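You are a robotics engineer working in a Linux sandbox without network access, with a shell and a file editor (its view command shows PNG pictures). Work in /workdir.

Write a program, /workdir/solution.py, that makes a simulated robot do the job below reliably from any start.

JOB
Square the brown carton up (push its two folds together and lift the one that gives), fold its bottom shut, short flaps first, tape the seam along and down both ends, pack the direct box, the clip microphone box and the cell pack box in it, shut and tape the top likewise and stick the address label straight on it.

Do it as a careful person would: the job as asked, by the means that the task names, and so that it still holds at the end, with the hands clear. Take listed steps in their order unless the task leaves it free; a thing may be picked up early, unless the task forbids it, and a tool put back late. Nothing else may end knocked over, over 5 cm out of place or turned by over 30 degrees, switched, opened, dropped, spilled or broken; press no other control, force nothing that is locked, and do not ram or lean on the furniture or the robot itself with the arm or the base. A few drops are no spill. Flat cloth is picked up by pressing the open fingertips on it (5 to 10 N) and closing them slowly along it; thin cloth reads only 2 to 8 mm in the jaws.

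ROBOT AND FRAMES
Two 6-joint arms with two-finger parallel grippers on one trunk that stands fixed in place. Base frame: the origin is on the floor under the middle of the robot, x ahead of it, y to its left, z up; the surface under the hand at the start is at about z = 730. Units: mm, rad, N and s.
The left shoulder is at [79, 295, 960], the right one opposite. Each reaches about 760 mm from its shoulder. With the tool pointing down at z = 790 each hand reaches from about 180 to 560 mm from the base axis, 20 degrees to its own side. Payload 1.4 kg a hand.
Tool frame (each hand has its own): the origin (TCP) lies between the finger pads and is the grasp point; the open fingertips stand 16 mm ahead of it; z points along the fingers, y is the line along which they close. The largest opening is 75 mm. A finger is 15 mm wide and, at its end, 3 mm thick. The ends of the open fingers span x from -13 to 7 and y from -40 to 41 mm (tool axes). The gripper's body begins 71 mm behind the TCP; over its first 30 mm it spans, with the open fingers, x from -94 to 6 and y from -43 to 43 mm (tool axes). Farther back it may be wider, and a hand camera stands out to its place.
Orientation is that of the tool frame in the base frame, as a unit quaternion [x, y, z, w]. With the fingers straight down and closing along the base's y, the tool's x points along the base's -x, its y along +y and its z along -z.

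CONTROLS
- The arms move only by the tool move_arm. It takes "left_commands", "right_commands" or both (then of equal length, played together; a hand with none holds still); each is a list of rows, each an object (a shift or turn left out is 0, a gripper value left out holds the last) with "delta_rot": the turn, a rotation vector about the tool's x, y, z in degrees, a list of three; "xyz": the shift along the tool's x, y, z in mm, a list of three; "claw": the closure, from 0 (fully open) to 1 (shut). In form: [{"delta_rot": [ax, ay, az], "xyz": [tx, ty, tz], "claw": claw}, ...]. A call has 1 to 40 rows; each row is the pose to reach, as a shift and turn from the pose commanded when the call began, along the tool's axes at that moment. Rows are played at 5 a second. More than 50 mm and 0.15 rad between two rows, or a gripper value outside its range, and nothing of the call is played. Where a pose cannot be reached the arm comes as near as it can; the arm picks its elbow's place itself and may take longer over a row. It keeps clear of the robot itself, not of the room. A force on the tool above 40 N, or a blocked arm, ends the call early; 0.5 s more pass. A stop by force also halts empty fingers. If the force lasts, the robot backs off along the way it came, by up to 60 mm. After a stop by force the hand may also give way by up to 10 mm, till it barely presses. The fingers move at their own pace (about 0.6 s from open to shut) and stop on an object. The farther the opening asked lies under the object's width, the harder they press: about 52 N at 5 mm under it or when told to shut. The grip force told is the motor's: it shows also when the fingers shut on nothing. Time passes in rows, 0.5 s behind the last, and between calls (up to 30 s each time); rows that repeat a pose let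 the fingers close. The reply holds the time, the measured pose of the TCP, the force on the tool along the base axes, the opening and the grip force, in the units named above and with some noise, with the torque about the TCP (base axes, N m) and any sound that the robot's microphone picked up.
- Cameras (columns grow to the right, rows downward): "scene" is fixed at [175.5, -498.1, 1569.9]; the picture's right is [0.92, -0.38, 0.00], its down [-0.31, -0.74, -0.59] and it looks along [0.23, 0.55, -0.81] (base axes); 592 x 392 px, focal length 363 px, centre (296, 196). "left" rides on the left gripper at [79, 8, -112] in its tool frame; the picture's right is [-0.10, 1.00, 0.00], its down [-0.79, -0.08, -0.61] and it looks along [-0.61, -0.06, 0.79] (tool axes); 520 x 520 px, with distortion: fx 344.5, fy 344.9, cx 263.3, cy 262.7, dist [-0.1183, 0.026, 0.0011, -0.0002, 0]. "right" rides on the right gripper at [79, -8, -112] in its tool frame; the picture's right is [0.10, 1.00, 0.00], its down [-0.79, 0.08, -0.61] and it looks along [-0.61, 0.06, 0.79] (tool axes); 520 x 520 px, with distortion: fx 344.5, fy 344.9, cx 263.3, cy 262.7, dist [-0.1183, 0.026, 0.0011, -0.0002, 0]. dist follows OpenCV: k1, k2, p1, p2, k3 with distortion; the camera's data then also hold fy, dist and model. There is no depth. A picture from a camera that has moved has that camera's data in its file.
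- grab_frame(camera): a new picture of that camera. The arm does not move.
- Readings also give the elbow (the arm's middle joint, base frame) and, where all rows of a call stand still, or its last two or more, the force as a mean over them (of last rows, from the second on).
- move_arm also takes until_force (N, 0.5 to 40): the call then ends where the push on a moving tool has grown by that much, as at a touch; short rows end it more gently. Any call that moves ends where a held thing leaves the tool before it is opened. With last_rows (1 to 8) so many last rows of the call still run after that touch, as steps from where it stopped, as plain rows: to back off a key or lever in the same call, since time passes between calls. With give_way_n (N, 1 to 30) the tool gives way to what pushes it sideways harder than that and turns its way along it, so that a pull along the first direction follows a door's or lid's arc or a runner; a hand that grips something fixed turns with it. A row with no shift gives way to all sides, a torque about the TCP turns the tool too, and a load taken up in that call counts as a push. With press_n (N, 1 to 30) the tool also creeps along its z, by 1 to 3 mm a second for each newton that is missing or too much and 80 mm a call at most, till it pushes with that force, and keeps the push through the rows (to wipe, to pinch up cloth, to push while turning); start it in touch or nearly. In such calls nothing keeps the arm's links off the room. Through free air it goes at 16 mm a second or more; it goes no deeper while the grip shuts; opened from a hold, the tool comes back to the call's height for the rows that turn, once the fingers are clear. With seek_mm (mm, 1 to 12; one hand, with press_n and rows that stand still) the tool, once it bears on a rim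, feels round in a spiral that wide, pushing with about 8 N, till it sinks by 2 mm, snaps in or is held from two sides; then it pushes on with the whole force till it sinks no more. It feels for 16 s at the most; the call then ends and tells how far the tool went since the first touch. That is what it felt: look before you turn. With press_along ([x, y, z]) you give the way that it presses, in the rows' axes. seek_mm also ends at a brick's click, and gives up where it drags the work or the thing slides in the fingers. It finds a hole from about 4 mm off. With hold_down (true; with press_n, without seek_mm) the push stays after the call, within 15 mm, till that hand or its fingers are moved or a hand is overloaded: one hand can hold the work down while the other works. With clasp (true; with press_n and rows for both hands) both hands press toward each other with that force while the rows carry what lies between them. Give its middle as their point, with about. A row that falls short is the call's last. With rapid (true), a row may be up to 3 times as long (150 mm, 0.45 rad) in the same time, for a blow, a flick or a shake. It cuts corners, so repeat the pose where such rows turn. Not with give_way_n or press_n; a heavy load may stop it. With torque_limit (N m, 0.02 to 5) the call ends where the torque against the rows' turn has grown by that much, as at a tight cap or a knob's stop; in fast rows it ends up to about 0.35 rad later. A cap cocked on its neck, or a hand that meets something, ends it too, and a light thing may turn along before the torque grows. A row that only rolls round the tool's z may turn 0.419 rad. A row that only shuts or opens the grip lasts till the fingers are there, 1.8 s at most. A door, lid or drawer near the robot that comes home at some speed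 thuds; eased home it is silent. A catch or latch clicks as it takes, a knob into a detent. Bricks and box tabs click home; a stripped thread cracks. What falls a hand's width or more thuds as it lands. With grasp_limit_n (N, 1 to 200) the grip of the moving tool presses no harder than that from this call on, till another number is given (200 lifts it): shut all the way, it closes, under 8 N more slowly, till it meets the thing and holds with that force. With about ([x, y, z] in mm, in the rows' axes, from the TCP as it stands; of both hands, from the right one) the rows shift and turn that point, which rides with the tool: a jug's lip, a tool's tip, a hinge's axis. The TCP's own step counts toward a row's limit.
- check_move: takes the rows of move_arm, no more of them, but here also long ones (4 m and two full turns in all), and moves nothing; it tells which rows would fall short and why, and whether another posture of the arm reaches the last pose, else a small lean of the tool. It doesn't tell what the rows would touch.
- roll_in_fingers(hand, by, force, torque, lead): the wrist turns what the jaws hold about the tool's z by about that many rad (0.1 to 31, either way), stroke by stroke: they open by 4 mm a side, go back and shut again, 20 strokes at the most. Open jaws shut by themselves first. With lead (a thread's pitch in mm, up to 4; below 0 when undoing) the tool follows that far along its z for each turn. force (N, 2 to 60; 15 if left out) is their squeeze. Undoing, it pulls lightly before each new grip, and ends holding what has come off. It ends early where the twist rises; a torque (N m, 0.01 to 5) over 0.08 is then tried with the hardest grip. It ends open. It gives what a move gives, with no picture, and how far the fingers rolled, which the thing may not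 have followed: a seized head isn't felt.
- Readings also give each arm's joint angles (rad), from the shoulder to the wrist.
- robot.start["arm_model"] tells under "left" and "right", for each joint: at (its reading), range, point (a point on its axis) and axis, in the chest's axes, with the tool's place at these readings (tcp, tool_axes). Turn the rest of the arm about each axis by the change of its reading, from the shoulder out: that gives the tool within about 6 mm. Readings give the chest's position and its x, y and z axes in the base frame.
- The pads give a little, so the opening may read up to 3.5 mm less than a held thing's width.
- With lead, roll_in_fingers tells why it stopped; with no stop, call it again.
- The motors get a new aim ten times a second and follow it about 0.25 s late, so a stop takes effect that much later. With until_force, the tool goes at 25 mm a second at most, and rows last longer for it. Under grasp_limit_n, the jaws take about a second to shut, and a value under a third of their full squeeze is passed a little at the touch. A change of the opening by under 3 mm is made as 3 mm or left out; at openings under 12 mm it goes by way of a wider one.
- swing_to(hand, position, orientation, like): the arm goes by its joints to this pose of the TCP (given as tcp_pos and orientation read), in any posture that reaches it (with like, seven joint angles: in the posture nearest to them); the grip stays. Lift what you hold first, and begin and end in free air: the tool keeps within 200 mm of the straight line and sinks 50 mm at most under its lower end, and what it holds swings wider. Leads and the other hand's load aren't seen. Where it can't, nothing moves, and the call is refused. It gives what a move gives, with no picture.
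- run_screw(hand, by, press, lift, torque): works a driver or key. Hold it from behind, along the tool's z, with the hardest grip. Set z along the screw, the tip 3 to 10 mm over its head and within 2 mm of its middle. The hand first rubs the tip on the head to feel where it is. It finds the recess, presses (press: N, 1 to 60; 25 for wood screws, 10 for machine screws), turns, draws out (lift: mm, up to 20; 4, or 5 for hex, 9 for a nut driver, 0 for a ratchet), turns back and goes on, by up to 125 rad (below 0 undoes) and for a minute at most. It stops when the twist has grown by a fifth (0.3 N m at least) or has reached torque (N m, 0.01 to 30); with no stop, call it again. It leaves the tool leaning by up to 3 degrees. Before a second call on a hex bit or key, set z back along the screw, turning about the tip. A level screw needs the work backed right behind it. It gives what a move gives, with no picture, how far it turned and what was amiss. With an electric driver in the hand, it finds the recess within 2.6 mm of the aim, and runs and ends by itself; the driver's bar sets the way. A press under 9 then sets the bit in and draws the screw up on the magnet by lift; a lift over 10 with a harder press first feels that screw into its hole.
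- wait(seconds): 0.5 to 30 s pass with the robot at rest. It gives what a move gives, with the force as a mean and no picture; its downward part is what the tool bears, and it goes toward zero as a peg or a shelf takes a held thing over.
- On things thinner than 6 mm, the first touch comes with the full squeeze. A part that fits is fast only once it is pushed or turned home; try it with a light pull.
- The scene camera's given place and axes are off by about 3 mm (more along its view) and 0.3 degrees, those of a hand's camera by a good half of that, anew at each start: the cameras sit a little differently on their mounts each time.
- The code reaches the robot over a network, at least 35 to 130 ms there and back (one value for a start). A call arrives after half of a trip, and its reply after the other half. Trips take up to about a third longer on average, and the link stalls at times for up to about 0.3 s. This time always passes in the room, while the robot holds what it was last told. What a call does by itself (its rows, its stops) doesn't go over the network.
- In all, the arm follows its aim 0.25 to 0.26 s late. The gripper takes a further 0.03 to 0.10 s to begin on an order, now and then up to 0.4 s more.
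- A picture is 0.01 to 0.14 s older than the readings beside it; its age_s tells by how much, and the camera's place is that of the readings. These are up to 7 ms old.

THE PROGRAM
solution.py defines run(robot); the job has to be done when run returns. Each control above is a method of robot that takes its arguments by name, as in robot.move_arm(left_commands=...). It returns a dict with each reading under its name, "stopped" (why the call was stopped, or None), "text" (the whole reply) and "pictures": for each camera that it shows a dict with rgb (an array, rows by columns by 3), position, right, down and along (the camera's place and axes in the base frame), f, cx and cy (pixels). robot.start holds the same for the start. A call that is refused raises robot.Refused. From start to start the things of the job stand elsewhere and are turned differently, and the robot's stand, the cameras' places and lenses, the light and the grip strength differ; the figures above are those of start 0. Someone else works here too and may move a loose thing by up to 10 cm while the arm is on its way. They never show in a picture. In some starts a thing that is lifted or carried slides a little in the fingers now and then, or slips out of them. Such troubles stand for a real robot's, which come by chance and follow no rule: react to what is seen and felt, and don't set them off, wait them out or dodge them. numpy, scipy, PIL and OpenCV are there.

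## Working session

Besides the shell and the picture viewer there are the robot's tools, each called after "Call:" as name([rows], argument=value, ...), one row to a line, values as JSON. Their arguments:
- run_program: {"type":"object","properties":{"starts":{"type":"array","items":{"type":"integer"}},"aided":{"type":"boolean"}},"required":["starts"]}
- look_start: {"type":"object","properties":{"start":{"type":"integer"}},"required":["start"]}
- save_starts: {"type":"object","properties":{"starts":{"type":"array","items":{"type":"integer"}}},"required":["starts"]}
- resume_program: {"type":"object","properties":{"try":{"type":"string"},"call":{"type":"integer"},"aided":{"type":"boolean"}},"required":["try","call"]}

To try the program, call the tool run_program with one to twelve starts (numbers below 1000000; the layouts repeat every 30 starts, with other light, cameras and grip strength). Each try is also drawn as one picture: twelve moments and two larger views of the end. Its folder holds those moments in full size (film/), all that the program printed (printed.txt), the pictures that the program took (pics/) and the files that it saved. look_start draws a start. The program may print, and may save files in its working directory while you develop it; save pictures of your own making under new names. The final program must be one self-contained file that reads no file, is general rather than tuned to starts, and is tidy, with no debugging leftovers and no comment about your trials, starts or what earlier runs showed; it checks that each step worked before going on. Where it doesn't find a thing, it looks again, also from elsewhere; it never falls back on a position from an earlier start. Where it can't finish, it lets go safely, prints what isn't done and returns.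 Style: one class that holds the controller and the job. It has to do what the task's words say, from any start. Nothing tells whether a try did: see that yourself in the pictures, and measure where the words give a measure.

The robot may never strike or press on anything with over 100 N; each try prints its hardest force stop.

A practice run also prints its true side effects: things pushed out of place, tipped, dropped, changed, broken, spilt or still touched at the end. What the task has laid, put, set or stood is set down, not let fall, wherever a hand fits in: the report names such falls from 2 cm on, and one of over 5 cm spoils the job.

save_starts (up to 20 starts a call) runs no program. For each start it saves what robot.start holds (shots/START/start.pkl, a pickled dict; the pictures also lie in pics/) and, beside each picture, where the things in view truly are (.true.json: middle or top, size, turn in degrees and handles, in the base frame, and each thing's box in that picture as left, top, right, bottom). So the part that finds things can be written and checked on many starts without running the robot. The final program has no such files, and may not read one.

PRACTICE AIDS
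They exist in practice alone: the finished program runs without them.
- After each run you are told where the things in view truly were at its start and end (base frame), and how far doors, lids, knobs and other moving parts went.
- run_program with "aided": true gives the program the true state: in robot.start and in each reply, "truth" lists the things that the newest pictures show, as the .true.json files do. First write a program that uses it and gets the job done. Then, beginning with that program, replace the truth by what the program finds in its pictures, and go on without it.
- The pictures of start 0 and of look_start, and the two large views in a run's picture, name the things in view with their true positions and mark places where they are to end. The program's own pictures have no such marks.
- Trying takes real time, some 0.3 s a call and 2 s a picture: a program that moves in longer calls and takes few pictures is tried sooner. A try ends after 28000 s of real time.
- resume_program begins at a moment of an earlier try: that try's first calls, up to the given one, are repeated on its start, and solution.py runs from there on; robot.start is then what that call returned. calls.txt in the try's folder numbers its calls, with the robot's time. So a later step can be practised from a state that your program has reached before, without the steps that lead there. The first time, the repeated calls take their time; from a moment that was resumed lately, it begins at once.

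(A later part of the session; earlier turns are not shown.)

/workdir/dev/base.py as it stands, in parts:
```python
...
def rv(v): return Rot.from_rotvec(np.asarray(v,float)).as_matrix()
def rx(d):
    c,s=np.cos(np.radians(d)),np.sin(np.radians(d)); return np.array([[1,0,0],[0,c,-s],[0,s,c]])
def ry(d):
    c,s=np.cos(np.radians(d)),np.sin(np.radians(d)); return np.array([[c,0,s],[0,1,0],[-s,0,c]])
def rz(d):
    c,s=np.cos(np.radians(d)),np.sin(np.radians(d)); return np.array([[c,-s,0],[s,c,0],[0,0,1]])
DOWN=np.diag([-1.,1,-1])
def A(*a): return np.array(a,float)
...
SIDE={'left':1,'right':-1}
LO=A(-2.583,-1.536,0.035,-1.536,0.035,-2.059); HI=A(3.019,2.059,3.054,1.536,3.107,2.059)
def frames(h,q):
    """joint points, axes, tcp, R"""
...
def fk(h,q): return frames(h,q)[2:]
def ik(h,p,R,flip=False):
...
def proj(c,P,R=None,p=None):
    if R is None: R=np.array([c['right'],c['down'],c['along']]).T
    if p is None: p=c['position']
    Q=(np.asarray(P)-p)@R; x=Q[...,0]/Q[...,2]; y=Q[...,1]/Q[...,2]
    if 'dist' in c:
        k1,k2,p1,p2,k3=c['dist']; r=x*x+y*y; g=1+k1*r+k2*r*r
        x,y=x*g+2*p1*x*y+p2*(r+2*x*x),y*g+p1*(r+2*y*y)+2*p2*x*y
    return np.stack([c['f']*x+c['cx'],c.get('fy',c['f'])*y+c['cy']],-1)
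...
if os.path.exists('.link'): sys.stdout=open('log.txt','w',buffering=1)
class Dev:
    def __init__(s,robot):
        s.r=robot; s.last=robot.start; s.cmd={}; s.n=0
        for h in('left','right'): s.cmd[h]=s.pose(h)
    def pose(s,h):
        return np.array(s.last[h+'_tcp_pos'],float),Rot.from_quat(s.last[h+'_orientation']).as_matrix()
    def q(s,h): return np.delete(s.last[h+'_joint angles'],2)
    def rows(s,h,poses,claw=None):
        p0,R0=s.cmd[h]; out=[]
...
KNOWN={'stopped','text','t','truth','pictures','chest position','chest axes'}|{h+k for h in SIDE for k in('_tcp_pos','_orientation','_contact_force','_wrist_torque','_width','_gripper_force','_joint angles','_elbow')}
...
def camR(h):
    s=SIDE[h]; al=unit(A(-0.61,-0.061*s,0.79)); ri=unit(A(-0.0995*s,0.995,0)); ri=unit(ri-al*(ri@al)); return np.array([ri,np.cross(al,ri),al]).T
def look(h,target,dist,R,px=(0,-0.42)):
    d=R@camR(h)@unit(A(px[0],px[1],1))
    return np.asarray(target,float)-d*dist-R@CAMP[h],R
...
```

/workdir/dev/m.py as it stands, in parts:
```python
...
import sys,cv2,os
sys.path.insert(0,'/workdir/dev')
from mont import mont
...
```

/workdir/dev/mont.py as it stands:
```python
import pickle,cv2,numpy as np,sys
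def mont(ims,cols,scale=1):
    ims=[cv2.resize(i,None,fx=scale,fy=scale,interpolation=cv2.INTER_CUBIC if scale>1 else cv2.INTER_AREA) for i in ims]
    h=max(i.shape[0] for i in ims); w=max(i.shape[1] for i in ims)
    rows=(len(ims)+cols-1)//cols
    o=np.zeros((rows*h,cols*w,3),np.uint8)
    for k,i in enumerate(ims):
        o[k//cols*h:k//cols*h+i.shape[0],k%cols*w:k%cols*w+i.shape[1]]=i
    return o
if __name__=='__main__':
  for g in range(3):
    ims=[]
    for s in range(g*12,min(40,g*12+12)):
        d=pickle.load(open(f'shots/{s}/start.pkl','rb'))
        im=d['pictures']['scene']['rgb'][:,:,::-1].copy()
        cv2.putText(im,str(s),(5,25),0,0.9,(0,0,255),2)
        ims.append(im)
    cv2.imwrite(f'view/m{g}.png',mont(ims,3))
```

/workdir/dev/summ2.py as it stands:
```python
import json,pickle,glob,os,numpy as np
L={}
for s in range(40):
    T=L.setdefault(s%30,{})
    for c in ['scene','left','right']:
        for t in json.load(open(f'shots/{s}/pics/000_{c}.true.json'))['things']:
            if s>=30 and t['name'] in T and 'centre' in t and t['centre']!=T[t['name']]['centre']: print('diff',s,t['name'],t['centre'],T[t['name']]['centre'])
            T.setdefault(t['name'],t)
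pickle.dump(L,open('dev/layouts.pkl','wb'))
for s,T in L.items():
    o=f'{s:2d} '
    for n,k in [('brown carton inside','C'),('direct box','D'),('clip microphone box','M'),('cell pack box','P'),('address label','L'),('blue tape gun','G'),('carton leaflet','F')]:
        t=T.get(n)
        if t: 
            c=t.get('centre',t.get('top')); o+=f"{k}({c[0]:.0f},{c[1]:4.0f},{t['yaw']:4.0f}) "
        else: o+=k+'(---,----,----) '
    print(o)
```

```bash
cd /workdir; cat > dev/fitmodel2.py <<'E'
import sys,pickle; sys.path.insert(0,'dev')
from base import *
from scipy.optimize import least_squares
D=pickle.load(open('dev/cal.pkl','rb'))
def grav(h,q):
    P,X,t,R=frames(h,q)
    com=[(P[1]+P[2])/2,(P[2]+P[3])/2,(P[3]+P[4])/2,P[4]+R[:,2]*60]; m=[1.4,1.0,0.6,0.9]; first=[1,2,3,5]
    tau=np.zeros(6)
    for c,mm,f in zip(com,m,first):
        for j in range(f+1): tau[j]+=X[j]@np.cross((c-P[j])/1000,A(0,0,-9.81*mm))
    return tau
def fk2(h,q,e):
    # e: 7x6 link errors (rot, trans/100)
    sg=-SIDE[h]; d=np.degrees(q); p=A(60,300*SIDE[h],960); R=np.eye(3)
    for k,(Rj,t) in enumerate([(rz(sg*d[0]),A(20,0,0)),(ry(d[1]),A(0,0,264)),(ry(d[2]-90),A(245,0,60)),(ry(d[3]-90),A(0,0,-74)),(rx(-sg*(d[4]-90)),A(0,0,0)),(rz(-sg*d[5]),A(-44,0,-166.3))]):
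        p=p+R@e[k,3:]*100; R=R@rv(e[k,:3])@Rj; p=p+R@t
    return p,R@DOWN
def pred(h,q,c,x,mode):
    p0,R0=fk(h,q); Rc=np.array([c['right'],c['down'],c['along']]).T
    dq=x[:6].copy(); e=np.zeros((7,6))
    if 'g' in mode: dq[1:5]+=x[12:16]*grav(h,q)[1:5]
    if 's' in mode: dq+=x[16:22]*(q-A(.6,.4,1.5,1,1.57,0))
    if 'b' in mode: e[0]=x[22:28]
    if 'r' in mode: e[1:6,:3]=x[28:43].reshape(5,3)
    if 't' in mode: e[1:6,3:]=x[43:58].reshape(5,3)
    p,R=fk2(h,q+dq,e)
    return p+R@(R0.T@(c['position']-p0)+x[9:12]*100),R@rv(x[6:9])@R0.T@Rc
for mode in sys.argv[1:]:
 for run in sorted({d[0] for d in D})[1:]:
  for h in SIDE:
    S=[d for d in D if d[0]==run and d[1]==h and d[7]<0.9 and len(d[4][0])>100]
    idx=np.r_[0:12]
    for ch,sl in zip('gsbrt',(np.r_[12:16],np.r_[16:22],np.r_[22:28],np.r_[28:43],np.r_[43:58])):
        if ch in mode: idx=np.r_[idx,sl]
    sig=np.r_[[.05]*6,[.003]*3,[.015]*3,[.003]*4,[.02]*6,[.02]*3,[.05]*3,[.02]*15,[.03]*15]
    def full(y): x=np.zeros(58); x[idx]=y; return x
    def err(y):
        r=[]
        for _,_,q,c,(X,V,N),R,p,e in S:
            pp,RR=pred(h,q,c,full(y),mode); Xc=X[::12]
            r.append(((Xc-pp)@RR-(Xc-p)@R))
        return r
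    def res(y): return np.r_[np.concatenate([r.ravel()/np.sqrt(len(r))*1.5 for r in err(y)]),y/sig[idx]]
    f=least_squares(res,np.zeros(len(idx)),loss='soft_l1'); x=full(f.x)
    o=f"{mode} {run[-2:]} {h[0]} dq{np.degrees(x[:6]).round(1)} cam{(x[9:12]*100).round(1)}"
    if 'g' in mode: o+=f' g{np.degrees(x[12:16]).round(2)}'
    if 's' in mode: o+=f' s{np.degrees(x[16:22]).round(1)}'
    if 'b' in mode: o+=f' b{np.degrees(x[22:25]).round(1)}{(x[25:28]*100).round(1)}'
    E=[np.sqrt((r**2).sum(1).mean()) for r in err(f.x)]
    print(o,'med %.1f max %.1f'%(np.median(E),max(E)))
E
python3 dev/fitmodel2.py o g b gb gs rt
```

```text
o 46 l dq[-1.6  1.9 -1.7  3.2 -1.2 -1.3] cam[-2.2  1.9  1.1] med 3.0 max 10.2
o 46 r dq[-0.7  1.3 -1.2  3.8  1.3 -1.4] cam[-8.9 -2.3  5.5] med 5.0 max 8.8
o 25 l dq[ 0.9 -0.1  0.5 -3.4 -0.4 -2.1] cam[ 0.3 -0.6 -7.1] med 5.2 max 14.0
o 25 r dq[-0.4 -0.2 -0.1  0.9  0.7  0.3] cam[ 2.5 -1.7  3.2] med 3.7 max 14.8
o 28 l dq[-0.7  0.3  0.5 -1.3 -1.5  1.1] cam[ 2.1 -0.5 -4.2] med 2.4 max 6.4
o 28 r dq[ 0.1  0.9 -0.9 -0.7 -0.9 -4.2] cam[-0.1 -0.7 -6.1] med 2.9 max 14.0
g 46 l dq[-1.6  3.5 -1.1  3.6 -1.2 -1.3] cam[-1.2  1.9  0.4] g[-0.11 -0.28  0.22 -0.71] med 2.3 max 8.4
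g 46 r dq[-0.6  5.  -4.   5.4  1.3 -1.4] cam[-4.3 -3.5  4.4] g[-0.19 -0.01  0.14 -1.26] med 4.0 max 8.9
g 25 l dq[ 1.  -2.5  1.2 -3.9 -0.1 -2.1] cam[-1.5 -1.9 -5.1] g[0.15 0.11 0.03 0.62] med 3.9 max 12.3
g 25 r dq[-0.5 -0.1  1.3  2.2  0.7  0.3] cam[ 2.7 -0.4  8.2] g[ 0.03 -0.62  2.15  0.12] med 3.2 max 12.2
g 28 l dq[-0.8 -0.5  1.  -1.4 -1.5  1. ] cam[ 1.1 -0.5 -3.7] g[ 0.08 -0.04  0.51 -0.48] med 1.8 max 6.1
g 28 r dq[ 0.2  0.2 -1.4 -1.  -0.9 -4.3] cam[-0.4 -0.8 -5.5] g[0.04 0.2  0.01 0.11] med 2.6 max 14.5
b 46 l dq[-0.7  1.9 -1.2  3.8 -1.5 -0.5] cam[ 0.2  2.3 -2. ] b[ 0.  -0.9  0.1][10.1 -0.8 -4.5] med 1.7 max 6.5
b 46 r dq[ 0.2  1.6 -1.6  5.8  1.2 -0.6] cam[-3.9 -2.9 -2. ] b[ 0.3 -0.8  0. ][ 15.    2.5 -10.7] med 3.7 max 7.9
b 25 l dq[-0.   0.9 -0.2 -4.1 -0.1 -3. ] cam[-0.6  0.   1.9] b[ 0. -1.  0.][-20.2   0.9   3.3] med 2.7 max 12.7
b 25 r dq[0.2 0.3 0.6 0.9 0.6 1. ] cam[ 2.6 -1.  -2.1] b[ 0.  -0.7  0. ][ 8.8 -0.7 -1.4] med 3.0 max 13.1
b 28 l dq[-0.3  1.4  0.8 -1.9 -1.6  1.4] cam[ 1.3  0.3 -2.7] b[-0.  -0.9  0.1][-1.8  2.5  2.7] med 1.9 max 5.6
b 28 r dq[ 0.2  0.6 -0.8 -1.1 -0.9 -4.1] cam[-0.8 -1.  -2.7] b[-0.4 -0.1  0. ][-3.4 -3.1  1.3] med 2.5 max 14.2
gb 46 l dq[-0.7  1.9 -0.9  3.8 -1.5 -0.5] cam[ 0.2  2.3 -1.9] g[ 0.   -0.05 -0.01  0.1 ] b[-0.  -0.9  0.1][10.2 -1.  -4.4] med 1.7 max 6.5
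gb 46 r dq[ 0.2  3.  -1.6  5.6  1.2 -0.7] cam[-3.8 -2.9 -0.7] g[-0.05 -0.1   0.01  0.02] b[ 0.5 -1.   0. ][12.6  1.3 -8. ] med 3.6 max 8.0
gb 25 l dq[-0.  -0.5  0.1 -3.8 -0.1 -3. ] cam[-0.9 -0.1  1. ] g[0.06 0.   0.24 0.09] b[ 0.2 -0.8  0. ][-18.   -0.9   0.1] med 2.6 max 12.4
gb 25 r dq[ 0.2 -3.   2.9  3.6  0.5  1. ] cam[ 2.4 -0.3 -0.3] g[ 0.17 -0.76  2.01  0.35] b[-0.2 -0.3  0. ][ 11.9   1.6 -15.1] med 2.9 max 10.1
gb 28 l dq[-0.3  0.4  0.2 -1.7 -1.6  1.5] cam[ 1.   0.3 -1.7] g[ 0.06  0.11  0.44 -0.01] b[ 0.1 -0.8  0. ][-1.3  2.9  1.9] med 1.6 max 5.7
gb 28 r dq[ 0.2  1.2 -1.8 -1.3 -0.9 -4.1] cam[-0.8 -0.8 -0.9] g[-0.03  0.14  0.2   0.  ] b[-0.4 -0.1  0. ][-4.6 -4.9  4.3] med 2.4 max 14.3
gs 46 l dq[-1.5  4.7 -1.2  3.6 -1.3 -1.3] cam[-0.3  1.9 -2.6] g[-0.17 -0.33  0.07  0.01] s[-1.1  0.1 -0.   0.1  0.1  0. ] med 2.1 max 7.3
gs 46 r dq[-0.5  7.4 -4.6  5.4  1.4 -1.4] cam[-1.7 -4.8 -0.2] g[-0.33 -0.06 -0.01  0.01] s[-1.9 -0.9 -1.5 -1.2 -0.1 -0.2] med 3.0 max 8.4
gs 25 l dq[ 1.1  0.4  0.9 -4.1 -0.1 -2.1] cam[-1.7 -2.2 -4.4] g[-0.24  0.24  0.35 -0.  ] s[ 0.   2.9 -0.1  0.2 -0.4  0.1] med 3.6 max 11.9
gs 25 r dq[-0.5  0.1 -1.6  2.8  0.7  0.3] cam[ 2.3 -0.4  8.3] g[ 0.02 -0.11  1.01  0.01] s[-0.8 -0.2 -0.4 -1.2 -0.9  0. ] med 3.4 max 11.4
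gs 28 l dq[-0.8 -2.3  0.1 -0.9 -1.5  1. ] cam[ 1.3 -0.3 -2.8] g[ 0.32  0.04 -0.01 -0.03] s[-0.1 -1.3  0.3 -0.4  0.1 -0.1] med 1.8 max 5.6
gs 28 r dq[ 0.  -1.8 -0.6 -0.6 -0.9 -4.2] cam[-0.4 -0.6 -2.5] g[ 0.21  0.05  0.02 -0.03] s[ 0.5 -0.6  0.4  0.1 -0.   0.2] med 2.6 max 14.6
rt 46 l dq[-1.9  1.2 -0.7  2.8 -1.6 -1. ] cam[-0.2  1.2  0.6] med 2.6 max 7.7
rt 46 r dq[-1.2  1.1 -1.5  4.2  0.3 -1. ] cam[-3.9 -3.3  0.8] med 3.3 max 8.3
rt 25 l dq[-0.3  1.  -0.3 -3.4  0.5 -2.3] cam[-2.  -0.5 -0.8] med 2.7 max 10.3
rt 25 r dq[-0.7  0.1 -1.2  1.7  1.6  0.2] cam[2.4 0.3 0.7] med 3.6 max 8.7
rt 28 l dq[-0.6  1.2 -0.3 -0.8 -1.3  0.7] cam[ 0.6  1.1 -0.4] med 1.7 max 4.5
rt 28 r dq[ 0.2  0.5 -0.7 -1.   0.2 -4.3] cam[-1.  -0.5 -0.7] med 2.5 max 12.5
```

```bash
cd /workdir; cat > dev/fitmodel3.py <<'E'
import sys,pickle; sys.path.insert(0,'dev')
from base import *
from scipy.optimize import least_squares
D=pickle.load(open('dev/cal.pkl','rb'))
def pred(h,q,c,x,play=0):
    p0,R0=fk(h,q); Rc=np.array([c['right'],c['down'],c['along']]).T
    p,R=fk(h,q+x[:6]+play); B=A(60,300*SIDE[h],920); Rb=rv(x[12:15]); p=B+Rb@(p-B)+x[15:18]*100; R=Rb@R
    return p+R@(R0.T@(c['position']-p0)+x[9:12]*100),R@rv(x[6:9])@R0.T@Rc
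for run in sorted({d[0] for d in D}):
  for h in SIDE:
    S=[d for d in D if d[0]==run and d[1]==h and d[7]<0.9 and len(d[4][0])>100]
    sig=np.r_[[.05]*6,[.003]*3,[.015]*3,.02,.02,.002,[.2]*3]
    def err(x,pl=None):
        r=[]
        for i,(_,_,q,c,(X,V,N),R,p,e) in enumerate(S):
            pp,RR=pred(h,q,c,x,0 if pl is None else pl[i]); r.append(((proj(c,X[::4],RR,pp)-V[::4])*N[::4]).sum(1))
        return r
    f=least_squares(lambda x:np.r_[np.concatenate(err(x)),3*x/sig],np.zeros(18),loss='soft_l1'); x=f.x
    print(run[-2:],h[0],'dq',np.degrees(x[:6]).round(2),'cam',np.degrees(x[6:9]).round(1),(x[9:12]*100).round(1),'b',np.degrees(x[12:15]).round(2),(x[15:18]*100).round(1),'px',np.array([np.median(np.abs(r)) for r in err(x)]).round(1))
E
python3 dev/fitmodel3.py
```

```text
16 l dq [-0.47  1.2  -0.26  3.18 -1.54 -0.14] cam [-0.2 -0.3 -0. ] [-2.3  0.8 -0.7] b [ 0.07 -0.67  0.  ] [12.5  2.1 -1.7] px [0.6 0.8 0.7 0.7 0.6 0.9 0.6 0.6 0.5 0.4 1.3 0.5 0.6 0.5]
16 r dq [ 0.57  1.4  -0.22  4.24  1.02 -0.22] cam [ 0.  -0.2 -0. ] [-0.3  0.   1. ] b [-0.33 -0.65  0.  ] [16.7 -1.  -0.3] px [0.7 0.8 0.5 0.6 1.5 0.8 1.1 0.9 0.6 1.  0.4 0.7 1.  0.4]
46 l dq [-0.68  1.36 -0.75  3.66 -1.6  -0.31] cam [ 0.1 -0.1 -0. ] [-0.8  0.6 -1.5] b [ 0.01 -0.76  0.  ] [12.4  1.1 -5. ] px [0.6 0.7 0.6 0.7 0.6 0.5 0.7 0.8 0.7 0.6 1.5 0.5 0.7 0.5]
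46 r dq [ 0.61  1.09 -0.47  4.54  1.05 -0.2 ] cam [-0.  -0.2 -0. ] [-1.9  0.2 -0.1] b [-0.38 -0.26  0.  ] [19.6 -1.7 -1.4] px [0.9 0.9 0.5 0.7 1.5 0.8 1.1 0.9 0.6 1.  0.5 0.9 1.6 0.8]
25 l dq [ 0.22  0.63  0.17 -4.19 -0.   -2.87] cam [-0.3 -0.  -0. ] [-0.5  0.1  0.4] b [-0.1  -0.78 -0.  ] [-16.4   1.4   2.4] px [0.4 0.9 0.8 0.8 0.7 0.5 0.5 0.8 0.6 0.6 0.8 0.7 1.2 0.4]
25 r dq [0.47 0.57 0.41 0.87 0.43 1.24] cam [-0.2 -0.2  0. ] [ 3.7 -2.5 -3.5] b [-0.2  -0.42  0.  ] [11.3 -2.5  0.8] px [0.5 0.5 0.6 1.1 0.9 1.1 0.6 0.6 0.9 1.1 0.5 0.4 0.7 0.9]
28 l dq [-0.41  1.04  0.73 -1.71 -1.66  1.44] cam [-0.3 -0.  -0. ] [ 0.8 -0.1 -2.7] b [ 0.05 -0.89  0.  ] [-1.3  2.8  1.4] px [0.7 0.5 0.6 1.7 1.5 0.9 1.5 1.  0.8 0.4 0.9 0.5 0.5 1.1]
28 r dq [ 0.05  0.86 -1.27 -0.55 -1.05 -4.12] cam [-0.   0.2  0. ] [-2.8 -0.7 -3.6] b [ 0.   -0.64  0.  ] [-3.7 -2.9 -5.2] px [0.9 0.8 0.8 0.8 0.7 0.9 1.  0.6 0.6 1.  0.7 0.9 1.  0.8]
```

```bash
cd /workdir
python3 - <<'E'
s=open('dev/base.py').read()
a=s.index("class Dev:"); b=s.index("KNOWN=")
new='''CAL={'left':(np.radians(A(-.55,1.28,-.5,3.4,-1.57,-.2)),np.radians(A(.04,-.7,0)),A(12.5,1.6,-3)),
     'right':(np.radians(A(.59,1.25,-.35,4.4,1.03,-.2)),np.radians(A(-.35,-.45,0)),A(18,-1.3,-.8))}
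def tfk(h,q):
    dq,w,t=CAL[h]; p,R=fk(h,q+dq); B=A(60,300*SIDE[h],920); Rb=rv(w); return B+Rb@(p-B)+t,Rb@R
def tik(h,p,R):
    dq,w,t=CAL[h]; B=A(60,300*SIDE[h],920); Rb=rv(w); q=ik(h,Rb.T@(p-t-B)+B,Rb.T@R)
    return None if q is None else q-dq
def tmargin(h,p,R):
    q=tik(h,p,R)
    if q is None: return -1
    m=np.minimum(q-LO,HI-q); m[2]=min(m[2],q[2]-0.30)
    return m.min()
def tcam(h,c,last):
    p0=A(*last[h+'_tcp_pos']); R0=Rot.from_quat(last[h+'_orientation']).as_matrix()
    Rc=np.array([c['right'],c['down'],c['along']]).T
    R0=Rc@camR(h).T if False else R0
    p,R=tfk(h,ik(h,p0,R0)); return R@R0.T@Rc,p+R@R0.T@(c['position']-p0)
def lerp(a,b,t): return a[0]+(b[0]-a[0])*t,a[1]@rv(Rot.from_matrix(a[1].T@b[1]).as_rotvec()*t)
def gap(a,b,step,astep): return max(np.linalg.norm(a[0]-b[0])/step,Rot.from_matrix(a[1].T@b[1]).magnitude()/astep)
class Dev:
    def __init__(s,robot):
        s.r=robot; s.last=robot.start; s.cmd={}; s.n=0; s.truth={}
        for h in SIDE: s.cmd[h]=s.pose(h)
    def rpose(s,h): return np.array(s.last[h+'_tcp_pos'],float),Rot.from_quat(s.last[h+'_orientation']).as_matrix()
    def pose(s,h): return tfk(h,ik(h,*s.rpose(h)))
    def q(s,h): return np.delete(s.last[h+'_joint angles'],2)
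    def F(s,h): return A(*s.last.get(h+'_mean force',s.last[h+'_contact_force']))
    def rows(s,h,poses,claw=None):
        p0,R0=fk(h,tik(h,*s.cmd[h])); out=[]
        for k,P in enumerate(poses):
            p,R=fk(h,tik(h,*P))
            d={'xyz':(R0.T@(p-p0)).tolist(),'delta_rot':np.degrees(Rot.from_matrix(R0.T@R).as_rotvec()).tolist()}
            if claw is not None: d['claw']=float(claw if np.isscalar(claw) else claw[k])
            out.append(d)
        return out
    def go(s,left=None,right=None,**kw):
        return s.path(None if left is None else [left],None if right is None else [right],**kw)
    def path(s,left=None,right=None,step=30,astep=0.11,claw={},hold=0,**kw):
        T={h:[s.cmd[h]]+list(t) for h,t in(('left',left),('right',right)) if t is not None}
        P={h:[] for h in T}
        for i in range(len(next(iter(T.values())))-1):
            n=max(1,int(np.ceil(max(gap(t[i],t[i+1],step,astep) for t in T.values())-1e-6)))
            for h,t in T.items(): P[h]+=[lerp(t[i],t[i+1],k/n) for k in range(1,n+1)]
        return s.play({h:L+[L[-1]]*hold for h,L in P.items()},claw,**kw)
    def rel(s,h,v,**kw): return s.go(**{h:(s.cmd[h][0]+v,s.cmd[h][1])},**kw)
    def jgo(s,left=None,right=None,claw={},hold=0,**kw):
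        T={h:t for h,t in(('left',left),('right',right)) if t is not None}
        for h,t in T.items():
            if tmargin(h,*t)<0: raise Exception(f'unreachable {h} {t[0]} {tik(h,*t)}')
        Q={h:(tik(h,*s.cmd[h]),tik(h,*t)) for h,t in T.items()}
        n=1
        while True:
            P={h:[tfk(h,a+(b-a)*k/n) for k in range(n+1)] for h,(a,b) in Q.items()}
            if all(gap(a,b,40,.13)<1 for L in P.values() for a,b in zip(L,L[1:])): break
            n+=1
        return s.play({h:L[1:]+[L[-1]]*hold for h,L in P.items()},claw,**kw)
    def play(s,P,claw={},**kw):
        n=len(next(iter(P.values())))
        for h in P:
            for p,R in P[h]:
                if tmargin(h,p,R)<0.0: raise Exception(f'unreachable {h} {p} {tik(h,p,R)}')
        for i in range(0,n,40):
            a={h+'_commands':s.rows(h,P[h][i:i+40],claw.get(h) if np.isscalar(claw.get(h,0)) else claw[h][i:i+40]) for h in P}
            s.last=s.r.move_arm(**a,**kw); s.n+=1
            for h in P: s.cmd[h]=P[h][i:i+40][-1]
            ex={k:v for k,v in s.last.items() if k not in KNOWN and 'joints allow' not in k and 'mean force' not in k}
            if ex: print('EXTRA',ex)
            if s.last['stopped']:
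                print('STOP',s.last['stopped'])
                for h in P: s.cmd[h]=s.pose(h)
                break
        return s.last
    def grip(s,h,c,n=1,**kw): return s.play({h:[s.cmd[h]]*n},{h:c},**kw)
    def wait(s,t): s.last=s.r.wait(seconds=t); s.n+=1
    def pic(s,c,name=None):
        r=s.r.grab_frame(camera=c); p=r['pictures'][c]; s.n+=1
        if name:
            pickle.dump((r,s.last),open(name+'.pkl','wb')); cv2.imwrite(name+'.png',p['rgb'][:,:,::-1])
        if 'truth' in r: s.truth.update({t['name']:t for t in r['truth']}); s.fresh={t['name'] for t in r['truth']}
        return r
    def state(s):
        o='   '
        for n in sorted(s.fresh):
            t=s.truth[n]
            if 'now' in t: o+=' '+''.join(w[0] if w not in('front','back') else w[0].upper() for w in n.split()[2:])+f"={t['now']:.0f}"
        for n in('brown carton','brown carton inside','blue tape gun'):
            if n in s.fresh:
                t=s.truth[n]; o+=f" {n.split()[-1]} {t.get('centre',t.get('top'))} {t['yaw']:.0f} {t.get('tilt','')}"
        print(o)
    def snap(s,name,cams=('scene',),hands=('left','right')):
        s.show(name,hands); fr=set()
        for c in cams: s.pic(c,name+'_'+c[0]); fr|=s.fresh
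        s.fresh=fr; s.state()
    def show(s,tag='',hands=('left','right')):
        o=f"{tag} n={s.n} t={s.last['t']:.1f}"
        for h in hands:
            p,R=s.pose(h); c,Rc=s.cmd[h]
            o+=f" | {h[0]} p={p.round(0)} e={(p-c).round(0)} er={np.degrees(Rot.from_matrix(R@Rc.T).magnitude()):.1f} F={s.F(h).round(0)} w={s.last[h+'_width']}"
        print(o.replace('. ',' ').replace('.]',']'))
'''
s=s[:a]+new+s[b:]
s+='''
def tip(p,R,off=(0,0,16)): return np.asarray(p,float)-R@np.asarray(off,float),R
HOME={h:(A(250,400*SIDE[h],1000),rz(28*SIDE[h])@DOWN) for h in SIDE}
'''
open('dev/base.py','w').write(s)
E
cat > dev/e3.py <<'E'
def run(robot):
    d=Dev(robot)
    # look at the left gripper from the right camera
    d.jgo(left=(A(400,60,900),DOWN),right=(A(330,-250,930),rz(60)@ry(-20)@DOWN))
    d.jgo(right=look('right',A(420,60,960),300,rz(90)@ry(-65)@DOWN,(0,-.3)),hold=2); d.pic('right','v0')
    d.jgo(left=(A(400,60,900),rz(-90)@DOWN),hold=2); d.pic('right','v1')
    d.grip('left',1); d.wait(.5); d.pic('right','v2')
    RL=rx(-30)@DOWN; RR=rx(35)@DOWN
    d.jgo(right=tip(A(438,-345,850),RR),claw={'right':1})
    d.jgo(left=tip(A(438,30,850),RL))
    d.go(left=tip(A(438,30,750),RL),right=tip(A(438,-345,750),RR))
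    for h in SIDE:
        d.rel(h,A(0,0,-30),step=3,until_force=4); d.show('touch',[h]); print('tip',d.pose(h)[0]+d.pose(h)[1]@A(0,0,16))
        d.rel(h,A(0,0,1.5))
    zl=(d.cmd['left'][0]+RL@A(0,0,16))[2]; zr=(d.cmd['right'][0]+RR@A(0,0,16))[2]
    d.go(left=tip(A(438,13,zl),RL),right=tip(A(438,-324,zr),RR),step=4,hold=2); d.snap('s0')
    for a in(5,10,20,35,50,70,90,105):
        r=136-min(a,20)*.3
        d.go(right=tip(A(438,-186-r*np.cos(np.radians(a)),zr+r*np.sin(np.radians(a))),RR),step=6,hold=2); d.snap(f's{a}')
    d.rel('right',A(0,-80,0),step=8); d.snap('s200'); d.wait(5); d.snap('s201')
E
cat dev/base.py dev/e3.py > solution.py
```

```text
(no output)
```

Call:
run_program(starts=[16], aided=true)

```text
start 16: the program ran to its end; ended at 52 s after 37 calls; force stops 0; side effects: post right is still touched; post back is still touched; picture: runs/007_start16/film.png
truly, at the start (base frame, mm): brown carton middle [438.0, -86.0, 732.0], turned -90.0 degrees; direct box middle [439.0, 210.0, 748.0], turned 133.0 degrees; brown carton inside top [393.0, -86.0, 803.0], turned -90.0 degrees; clip microphone box middle [405.0, 83.0, 746.0], turned -1.0 degrees; cell pack box middle [526.0, 56.0, 745.0], turned -176.0 degrees; address label middle [621.0, 104.0, 805.0], turned -90.0 degrees; brown carton front bottom flap middle [352.0, -86.0, 732.0], turned to 0.0 degrees (shut 90.0, open 0.0); brown carton left bottom flap middle [356.0, -56.0, 738.0], turned to 0.0 degrees (shut 90.0, open 0.0); brown carton back bottom flap middle [352.0, -226.0, 741.0], turned to 0.0 degrees (shut 90.0, open 0.0); brown carton left wall middle [438.0, -56.0, 738.0], turned to 2.0 degrees (shut 90.0, open 0.0); brown carton back wall middle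 [438.0, -226.0, 741.0], turned to 178.0 degrees (shut 90.0, open 0.0); brown carton left top flap middle [520.0, -56.0, 738.0], turned to 0.0 degrees (shut 90.0, open 0.0); brown carton front top flap middle [524.0, -86.0, 732.0], turned to 0.0 degrees (shut 90.0, open 0.0); brown carton back top flap middle [524.0, -226.0, 741.0], turned to 0.0 degrees (shut 90.0, open 0.0); blue tape gun middle [462.0, -472.0, 759.0], turned 10.0 degrees; label feeder middle [659.0, 104.0, 767.0], turned -90.0 degrees
truly, at the end (base frame, mm): brown carton middle [434.0, -96.0, 732.0], turned -92.0 degrees; direct box middle [439.0, 210.0, 748.0], turned 133.0 degrees; brown carton inside top [390.0, -95.0, 803.0], turned -92.0 degrees; clip microphone box middle [405.0, 83.0, 746.0], turned -1.0 degrees; cell pack box middle [526.0, 56.0, 745.0], turned -176.0 degrees; address label middle [621.0, 104.0, 805.0], turned -90.0 degrees; brown carton left wall middle [437.0, -10.0, 802.0], turned to 77.0 degrees (shut 90.0, open 0.0); brown carton right wall middle [431.0, -214.0, 802.0], turned to 77.0 degrees (shut 90.0, open 0.0); brown carton left top flap middle [519.0, -13.0, 802.0], turned to 1.4 degrees (shut 90.0, open 0.0); brown carton left bottom flap middle [354.0, -8.0, 802.0], turned to 0.0 degrees (shut 90.0, open 0.0); brown carton back wall middle [434.0, -127.0, 872.0], turned to 103.0 degrees (shut 90.0, open 0.0); brown carton right top flap middle [514.0, -216.0, 801.0], turned to -0.0 degrees (shut 90.0, open 0.0); brown carton right bottom flap middle [349.0, -211.0, 801.0], turned to -0.0 degrees (shut 90.0, open 0.0); brown carton back top flap middle [520.0, -130.0, 872.0], turned to 0.0 degrees (shut 90.0, open 0.0); brown carton back bottom flap middle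 [347.0, -125.0, 872.0], turned to 0.0 degrees (shut 90.0, open 0.0); brown carton front top flap middle [521.0, -98.0, 732.0], turned to 0.0 degrees (shut 90.0, open 0.0)
truly, parts that move: brown carton front bottom flap turns from 90 (shut) to 0 (open) degrees: 0 at the start, 0 to 0.2 on the way, 0.2 at the end; brown carton left bottom flap turns from 90 (shut) to 0 (open) degrees: 0 at the start, 0 to 0 on the way, 0 at the end; brown carton back bottom flap turns from 90 (shut) to 0 (open) degrees: 0 at the start, 0 to 0 on the way, 0 at the end; brown carton left wall turns from 90 (shut) to 0 (open) degrees: 2 at the start, 2 to 108.9 on the way, 77 at the end; brown carton back wall turns from 90 (shut) to 0 (open) degrees: 178 at the start, 71.1 to 178 on the way, 103 at the end; brown carton left top flap turns from 90 (shut) to 0 (open) degrees: 0 at the start, 0 to 2.9 on the way, 1.4 at the end; brown carton front top flap turns from 90 (shut) to 0 (open) degrees: 0 at the start, 0 to 0 on the way, 0 at the end; brown carton back top flap turns from 90 (shut) to 0 (open) degrees: 0 at the start, 0 to 0 on the way, 0 at the end
```

```bash
cd /workdir; cat > dev/l.sh <<'E'
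#!/bin/bash
R=$(ls -d /workdir/runs/* | tail -1); ln -sfn $R /workdir/last; echo $R; cat $R/log.txt | cut -c1-${1:-260}; tail -5 $R/printed.txt
E
chmod +x dev/l.sh; dev/l.sh
```

```text
/workdir/runs/007_start16
EXTRA {'stopped in row 10 (left hand)': "the force on the tool changed by as much as was asked; the commanded pose now lies on the row's line, as far along as the tool got"}
STOP stopped in row 10 (left hand): the force on the tool changed by as much as was asked; the commanded pose now lies on the row's line, as far along as the tool got
touch n=12 t=21.6 | l p=[439  35 744] e=[0 0 0] er=0.0 F=[-1  1  0] w=0.0
tip [438.61  27.14 729.8 ]
EXTRA {'stopped in row 7 (right hand)': "the force on the tool changed by as much as was asked; the commanded pose now lies on the row's line, as far along as the tool got"}
STOP stopped in row 7 (right hand): the force on the tool changed by as much as was asked; the commanded pose now lies on the row's line, as far along as the tool got
touch n=14 t=24.2 | r p=[ 439 -353  751] e=[0 0 0] er=0.0 F=[0 0 1] w=0.0
tip [ 438.72 -343.63  738.13]
s0 n=16 t=26.9 | l p=[438  23 745] e=[ 0  2 -0] er=0.1 F=[-2  1  1] w=0.0 | r p=[ 438 -336  750] e=[-0 -2 -3] er=0.2 F=[ 2 -1 -1] w=0.0
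    Bbf=0 Btf=0 Bw=178 Fbf=0 Ftf=0 lbf=0 ltf=0 lw=2 carton [438.0, -85.0, 732.0] -90 0 inside [394.0, -85.0, 804.0] -90  gun [462.0, -472.0, 759.0] 10 0
s5 n=18 t=28.6 | l p=[438  24 744] e=[ 0  3 -1] er=0.2 F=[-2  2  1] w=0.0 | r p=[ 439 -333  762] e=[ 1 -4 -3] er=0.8 F=[ 2 -2 -2] w=0.0
    Bbf=0 Btf=0 Bw=178 Fbf=-0 Ftf=-0 lbf=0 ltf=0 lw=2 carton [438.0, -83.0, 735.0] -90 2 inside [394.0, -81.0, 807.0] -90  gun [462.0, -472.0, 759.0] 10 0
s10 n=20 t=30.0 | l p=[438  24 744] e=[ 0  3 -1] er=0.3 F=[-1  2  2] w=0.0 | r p=[ 439 -332  772] e=[ 1 -5 -4] er=1.5 F=[ 1 -3 -1] w=0.0
    Bbf=0 Btf=0 Bw=178 Fbf=-0 Ftf=-0 lbf=0 ltf=0 lw=2 carton [439.0, -83.0, 738.0] -90 4 inside [394.0, -78.0, 810.0] -90  gun [462.0, -472.0, 759.0] 10 0
s20 n=22 t=31.8 | l p=[438  24 744] e=[ 0  3 -1] er=0.4 F=[-1  3  2] w=0.0 | r p=[ 440 -328  791] e=[  2 -10  -6] er=3.1 F=[ 2 -5 -1] w=0.0
    Bbf=0 Btf=0 Bw=178 Fbf=-0 Ftf=-0 lbf=0 ltf=0 lw=2 carton [439.0, -82.0, 744.0] -90 7 inside [394.0, -73.0, 815.0] -90  gun [462.0, -472.0, 759.0] 10 0
s35 n=24 t=34.0 | l p=[438  26 744] e=[-0  5 -1] er=0.7 F=[-0  5  4] w=0.0 | r p=[ 442 -319  817] e=[  4 -18 -10] er=5.3 F=[ 0 -8  1] w=0.0
    Bbf=0 Btf=0 Bw=178 Fbf=-0 Ftf=-0 lbf=0 ltf=0 lw=2 carton [439.0, -78.0, 751.0] -89 11 inside [394.0, -65.0, 822.0] -89  gun [462.0, -472.0, 759.0] 10 0
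s50 n=26 t=36.2 | l p=[437  29 742] e=[-1  8 -3] er=1.7 F=[0 4 3] w=0.0 | r p=[ 440 -293  844] e=[  2 -14  -9] er=4.3 F=[ 0 -6  1] w=0.0
    Bbf=0 Btf=0 Bw=143 Fbf=-0 Ftf=-0 lbf=0 ltf=0 lw=37 rbf=-0 carton [439.0, -77.0, 736.0] -90 3 inside [394.0, -74.0, 808.0] -90  gun [462.0, -472.0, 759.0] 10 0
s70 n=28 t=38.8 | l p=[437  29 742] e=[-1  8 -3] er=1.7 F=[0 4 3] w=0.0 | r p=[ 438 -247  872] e=[ 0 -7 -3] er=2.1 F=[ 1 -4  3] w=0.0
    Bbf=0 Btf=0 Bw=115 Fbf=0 Ftf=-0 lbf=0 ltf=0 lw=65 rbf=-0 carton [438.0, -78.0, 732.0] -90 0 inside [393.0, -78.0, 804.0] -90 
s90 n=30 t=41.4 | l p=[437  29 742] e=[-1  8 -3] er=1.7 F=[0 4 3] w=0.0 | r p=[ 438 -195  885] e=[0 0 2] er=0.5 F=[ 0 -2  5] w=0.0
    Bbf=0 Btf=0 Bw=92 Fbf=0 Ftf=-0 lbf=0 ltf=0 lw=88 rbf=-0 rtf=-0 carton [437.0, -78.0, 733.0] -90 1 inside [393.0, -79.0, 805.0] -90 
s105 n=32 t=43.6 | l p=[438  30 743] e=[-0  9 -3] er=1.7 F=[1 6 3] w=0.0 | r p=[ 436 -164  880] e=[-2 -3  2] er=0.6 F=[-0 -4  5] w=0.0
    Bbf=0 Btf=0 Bw=71 Fbf=0 Ftf=-0 lbf=0 ltf=3 lw=109 rbf=-0 rtf=-0 carton [435.0, -96.0, 735.0] -92 2 inside [390.0, -97.0, 807.0] -92 
s200 n=34 t=46.2 | l p=[438  25 744] e=[-0  4 -2] er=0.8 F=[-1  1  0] w=0.0 | r p=[ 435 -239  881] e=[-3  3  3] er=1.7 F=[-4  0  4] w=0.0
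    Bbf=0 Btf=0 Bw=103 Fbf=0 Ftf=0 lbf=0 ltf=1 lw=77 rbf=-0 carton [434.0, -96.0, 732.0] -92 0 inside [390.0, -95.0, 803.0] -92 
s201 n=36 t=51.9 | l p=[438  25 743] e=[-0  4 -2] er=0.8 F=[-1  1  1] w=0.0 | r p=[ 435 -239  881] e=[-3  3  3] er=1.7 F=[-2 -0  3] w=0.0
    Bbf=0 Btf=0 Bw=103 Fbf=0 Ftf=0 lbf=0 ltf=1 lw=77 rbf=-0 carton [434.0, -96.0, 732.0] -92 0 inside [390.0, -95.0, 803.0] -92 
```

```bash
cd /workdir; cat > dev/v.py <<'E'
#!/usr/bin/env python3
# usage: v.py cols scale [crop x0,y0,x1,y1 for scene] names...   (from last/)
import sys,cv2,os
sys.path.insert(0,'/workdir/dev')
from mont import mont
a=sys.argv[1:]; cols=int(a[0]); sc=float(a[1]); crop=None; ims=[]
for f in a[2:]:
    if ',' in f: crop=[int(v) for v in f.split(',')]; continue
    if f=='-': crop=None; continue
    p=f if f.endswith('.png') else f'/workdir/last/{f}.png'
    im=cv2.imread(p)
    if im is None: print('missing',p); continue
    if crop: im=im[crop[1]:crop[3],crop[0]:crop[2]]
    ims.append((f,im))
H=max(i.shape[0] for _,i in ims)*sc
o=[]
for f,im in ims:
    k=H/im.shape[0]; im=cv2.resize(im,None,fx=k,fy=k,interpolation=cv2.INTER_CUBIC if k>1 else cv2.INTER_AREA)
    cv2.putText(im,os.path.basename(f),(4,16),0,0.55,(0,0,255),2); o.append(im)
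cv2.imwrite('/workdir/view/a.png',mont(o,cols))
E
chmod +x dev/v.py; dev/v.py 3 0.9 v0 v1 v2 150,80,450,380 s0_s s50_s s201_s
```

```text
(no output)
```

View /workdir/view/a.png

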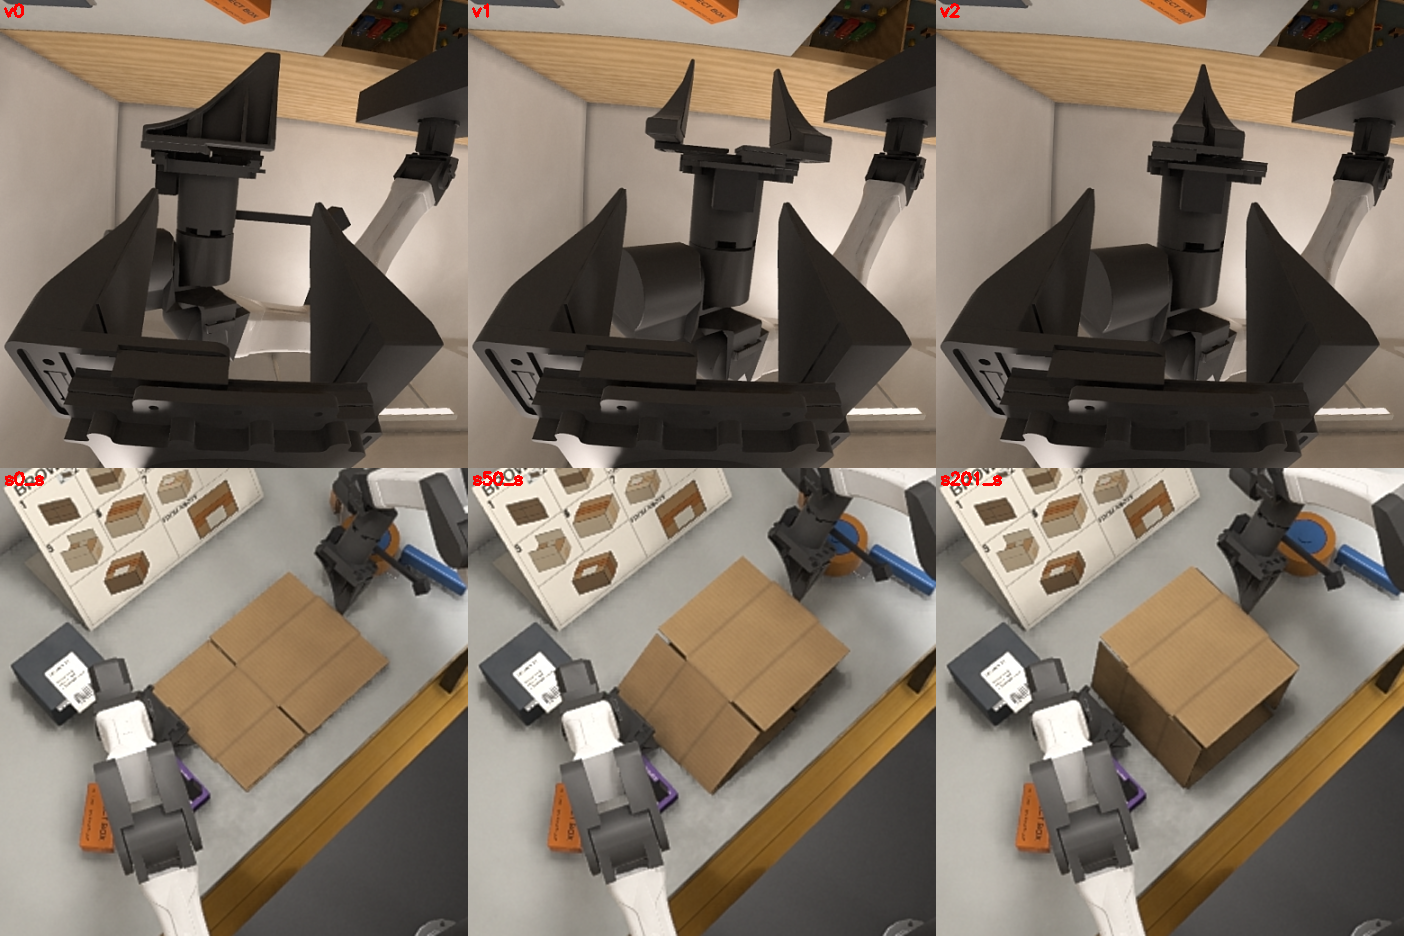

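```bash
cd /workdir; cat > dev/ortho.py <<'E'
import sys,pickle; sys.path.insert(0,'/workdir/dev')
from base import *
from mont import mont
def load(f):
    r,last=pickle.load(open(f+'.pkl','rb')); h=next(iter(r['pictures'])); c=r['pictures'][h]
    if h=='scene': R,p=np.array([c['right'],c['down'],c['along']]).T,c['position']
    else: R,p=tcam(h,c,last)
    return c,R,p,r,last
def ortho(f,O,Rg,xr,yr,sc,grid=20):
    c,R,p,_,_=load(f)
    X,Y=np.meshgrid(np.arange(xr[0],xr[1],1/sc),np.arange(yr[1],yr[0],-1/sc))
    U=proj(c,O+np.dstack([X,Y,0*X])@Rg.T,R,p).astype(np.float32)
    im=cv2.remap(c['rgb'][:,:,::-1].copy(),U[...,0],U[...,1],cv2.INTER_CUBIC); o=im.copy()
    for x in range(int(np.ceil(xr[0]/grid))*grid,xr[1],grid):
        u=int((x-xr[0])*sc); cv2.line(o,(u,0),(u,9999),(255,255,0),1); cv2.putText(im,str(x),(u+1,12),0,.35,(0,0,255),1); cv2.putText(o,str(x),(u+1,12),0,.35,(0,0,255),1)
    for y in range(int(np.ceil(yr[0]/grid))*grid,yr[1],grid):
        v=int((yr[1]-y)*sc); cv2.line(o,(0,v),(9999,v),(255,255,0),1); cv2.putText(im,str(y),(1,v-2),0,.35,(0,0,255),1); cv2.putText(o,str(y),(1,v-2),0,.35,(0,0,255),1)
    return cv2.addWeighted(im,.7,o,.3,0)
E
python3 - <<'E'
import sys; sys.path.insert(0,'dev')
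from ortho import *
ims=[ortho('runs/005_start16/'+k,A(462,-472,z),rz(10),(-170,170),(-80,80),2.6) for k,z in(('g2',784),('g4',784),('g5',784),('g5',774))]
cv2.imwrite('view/a.png',mont(ims,2))
E
```

```text
(no output)
```

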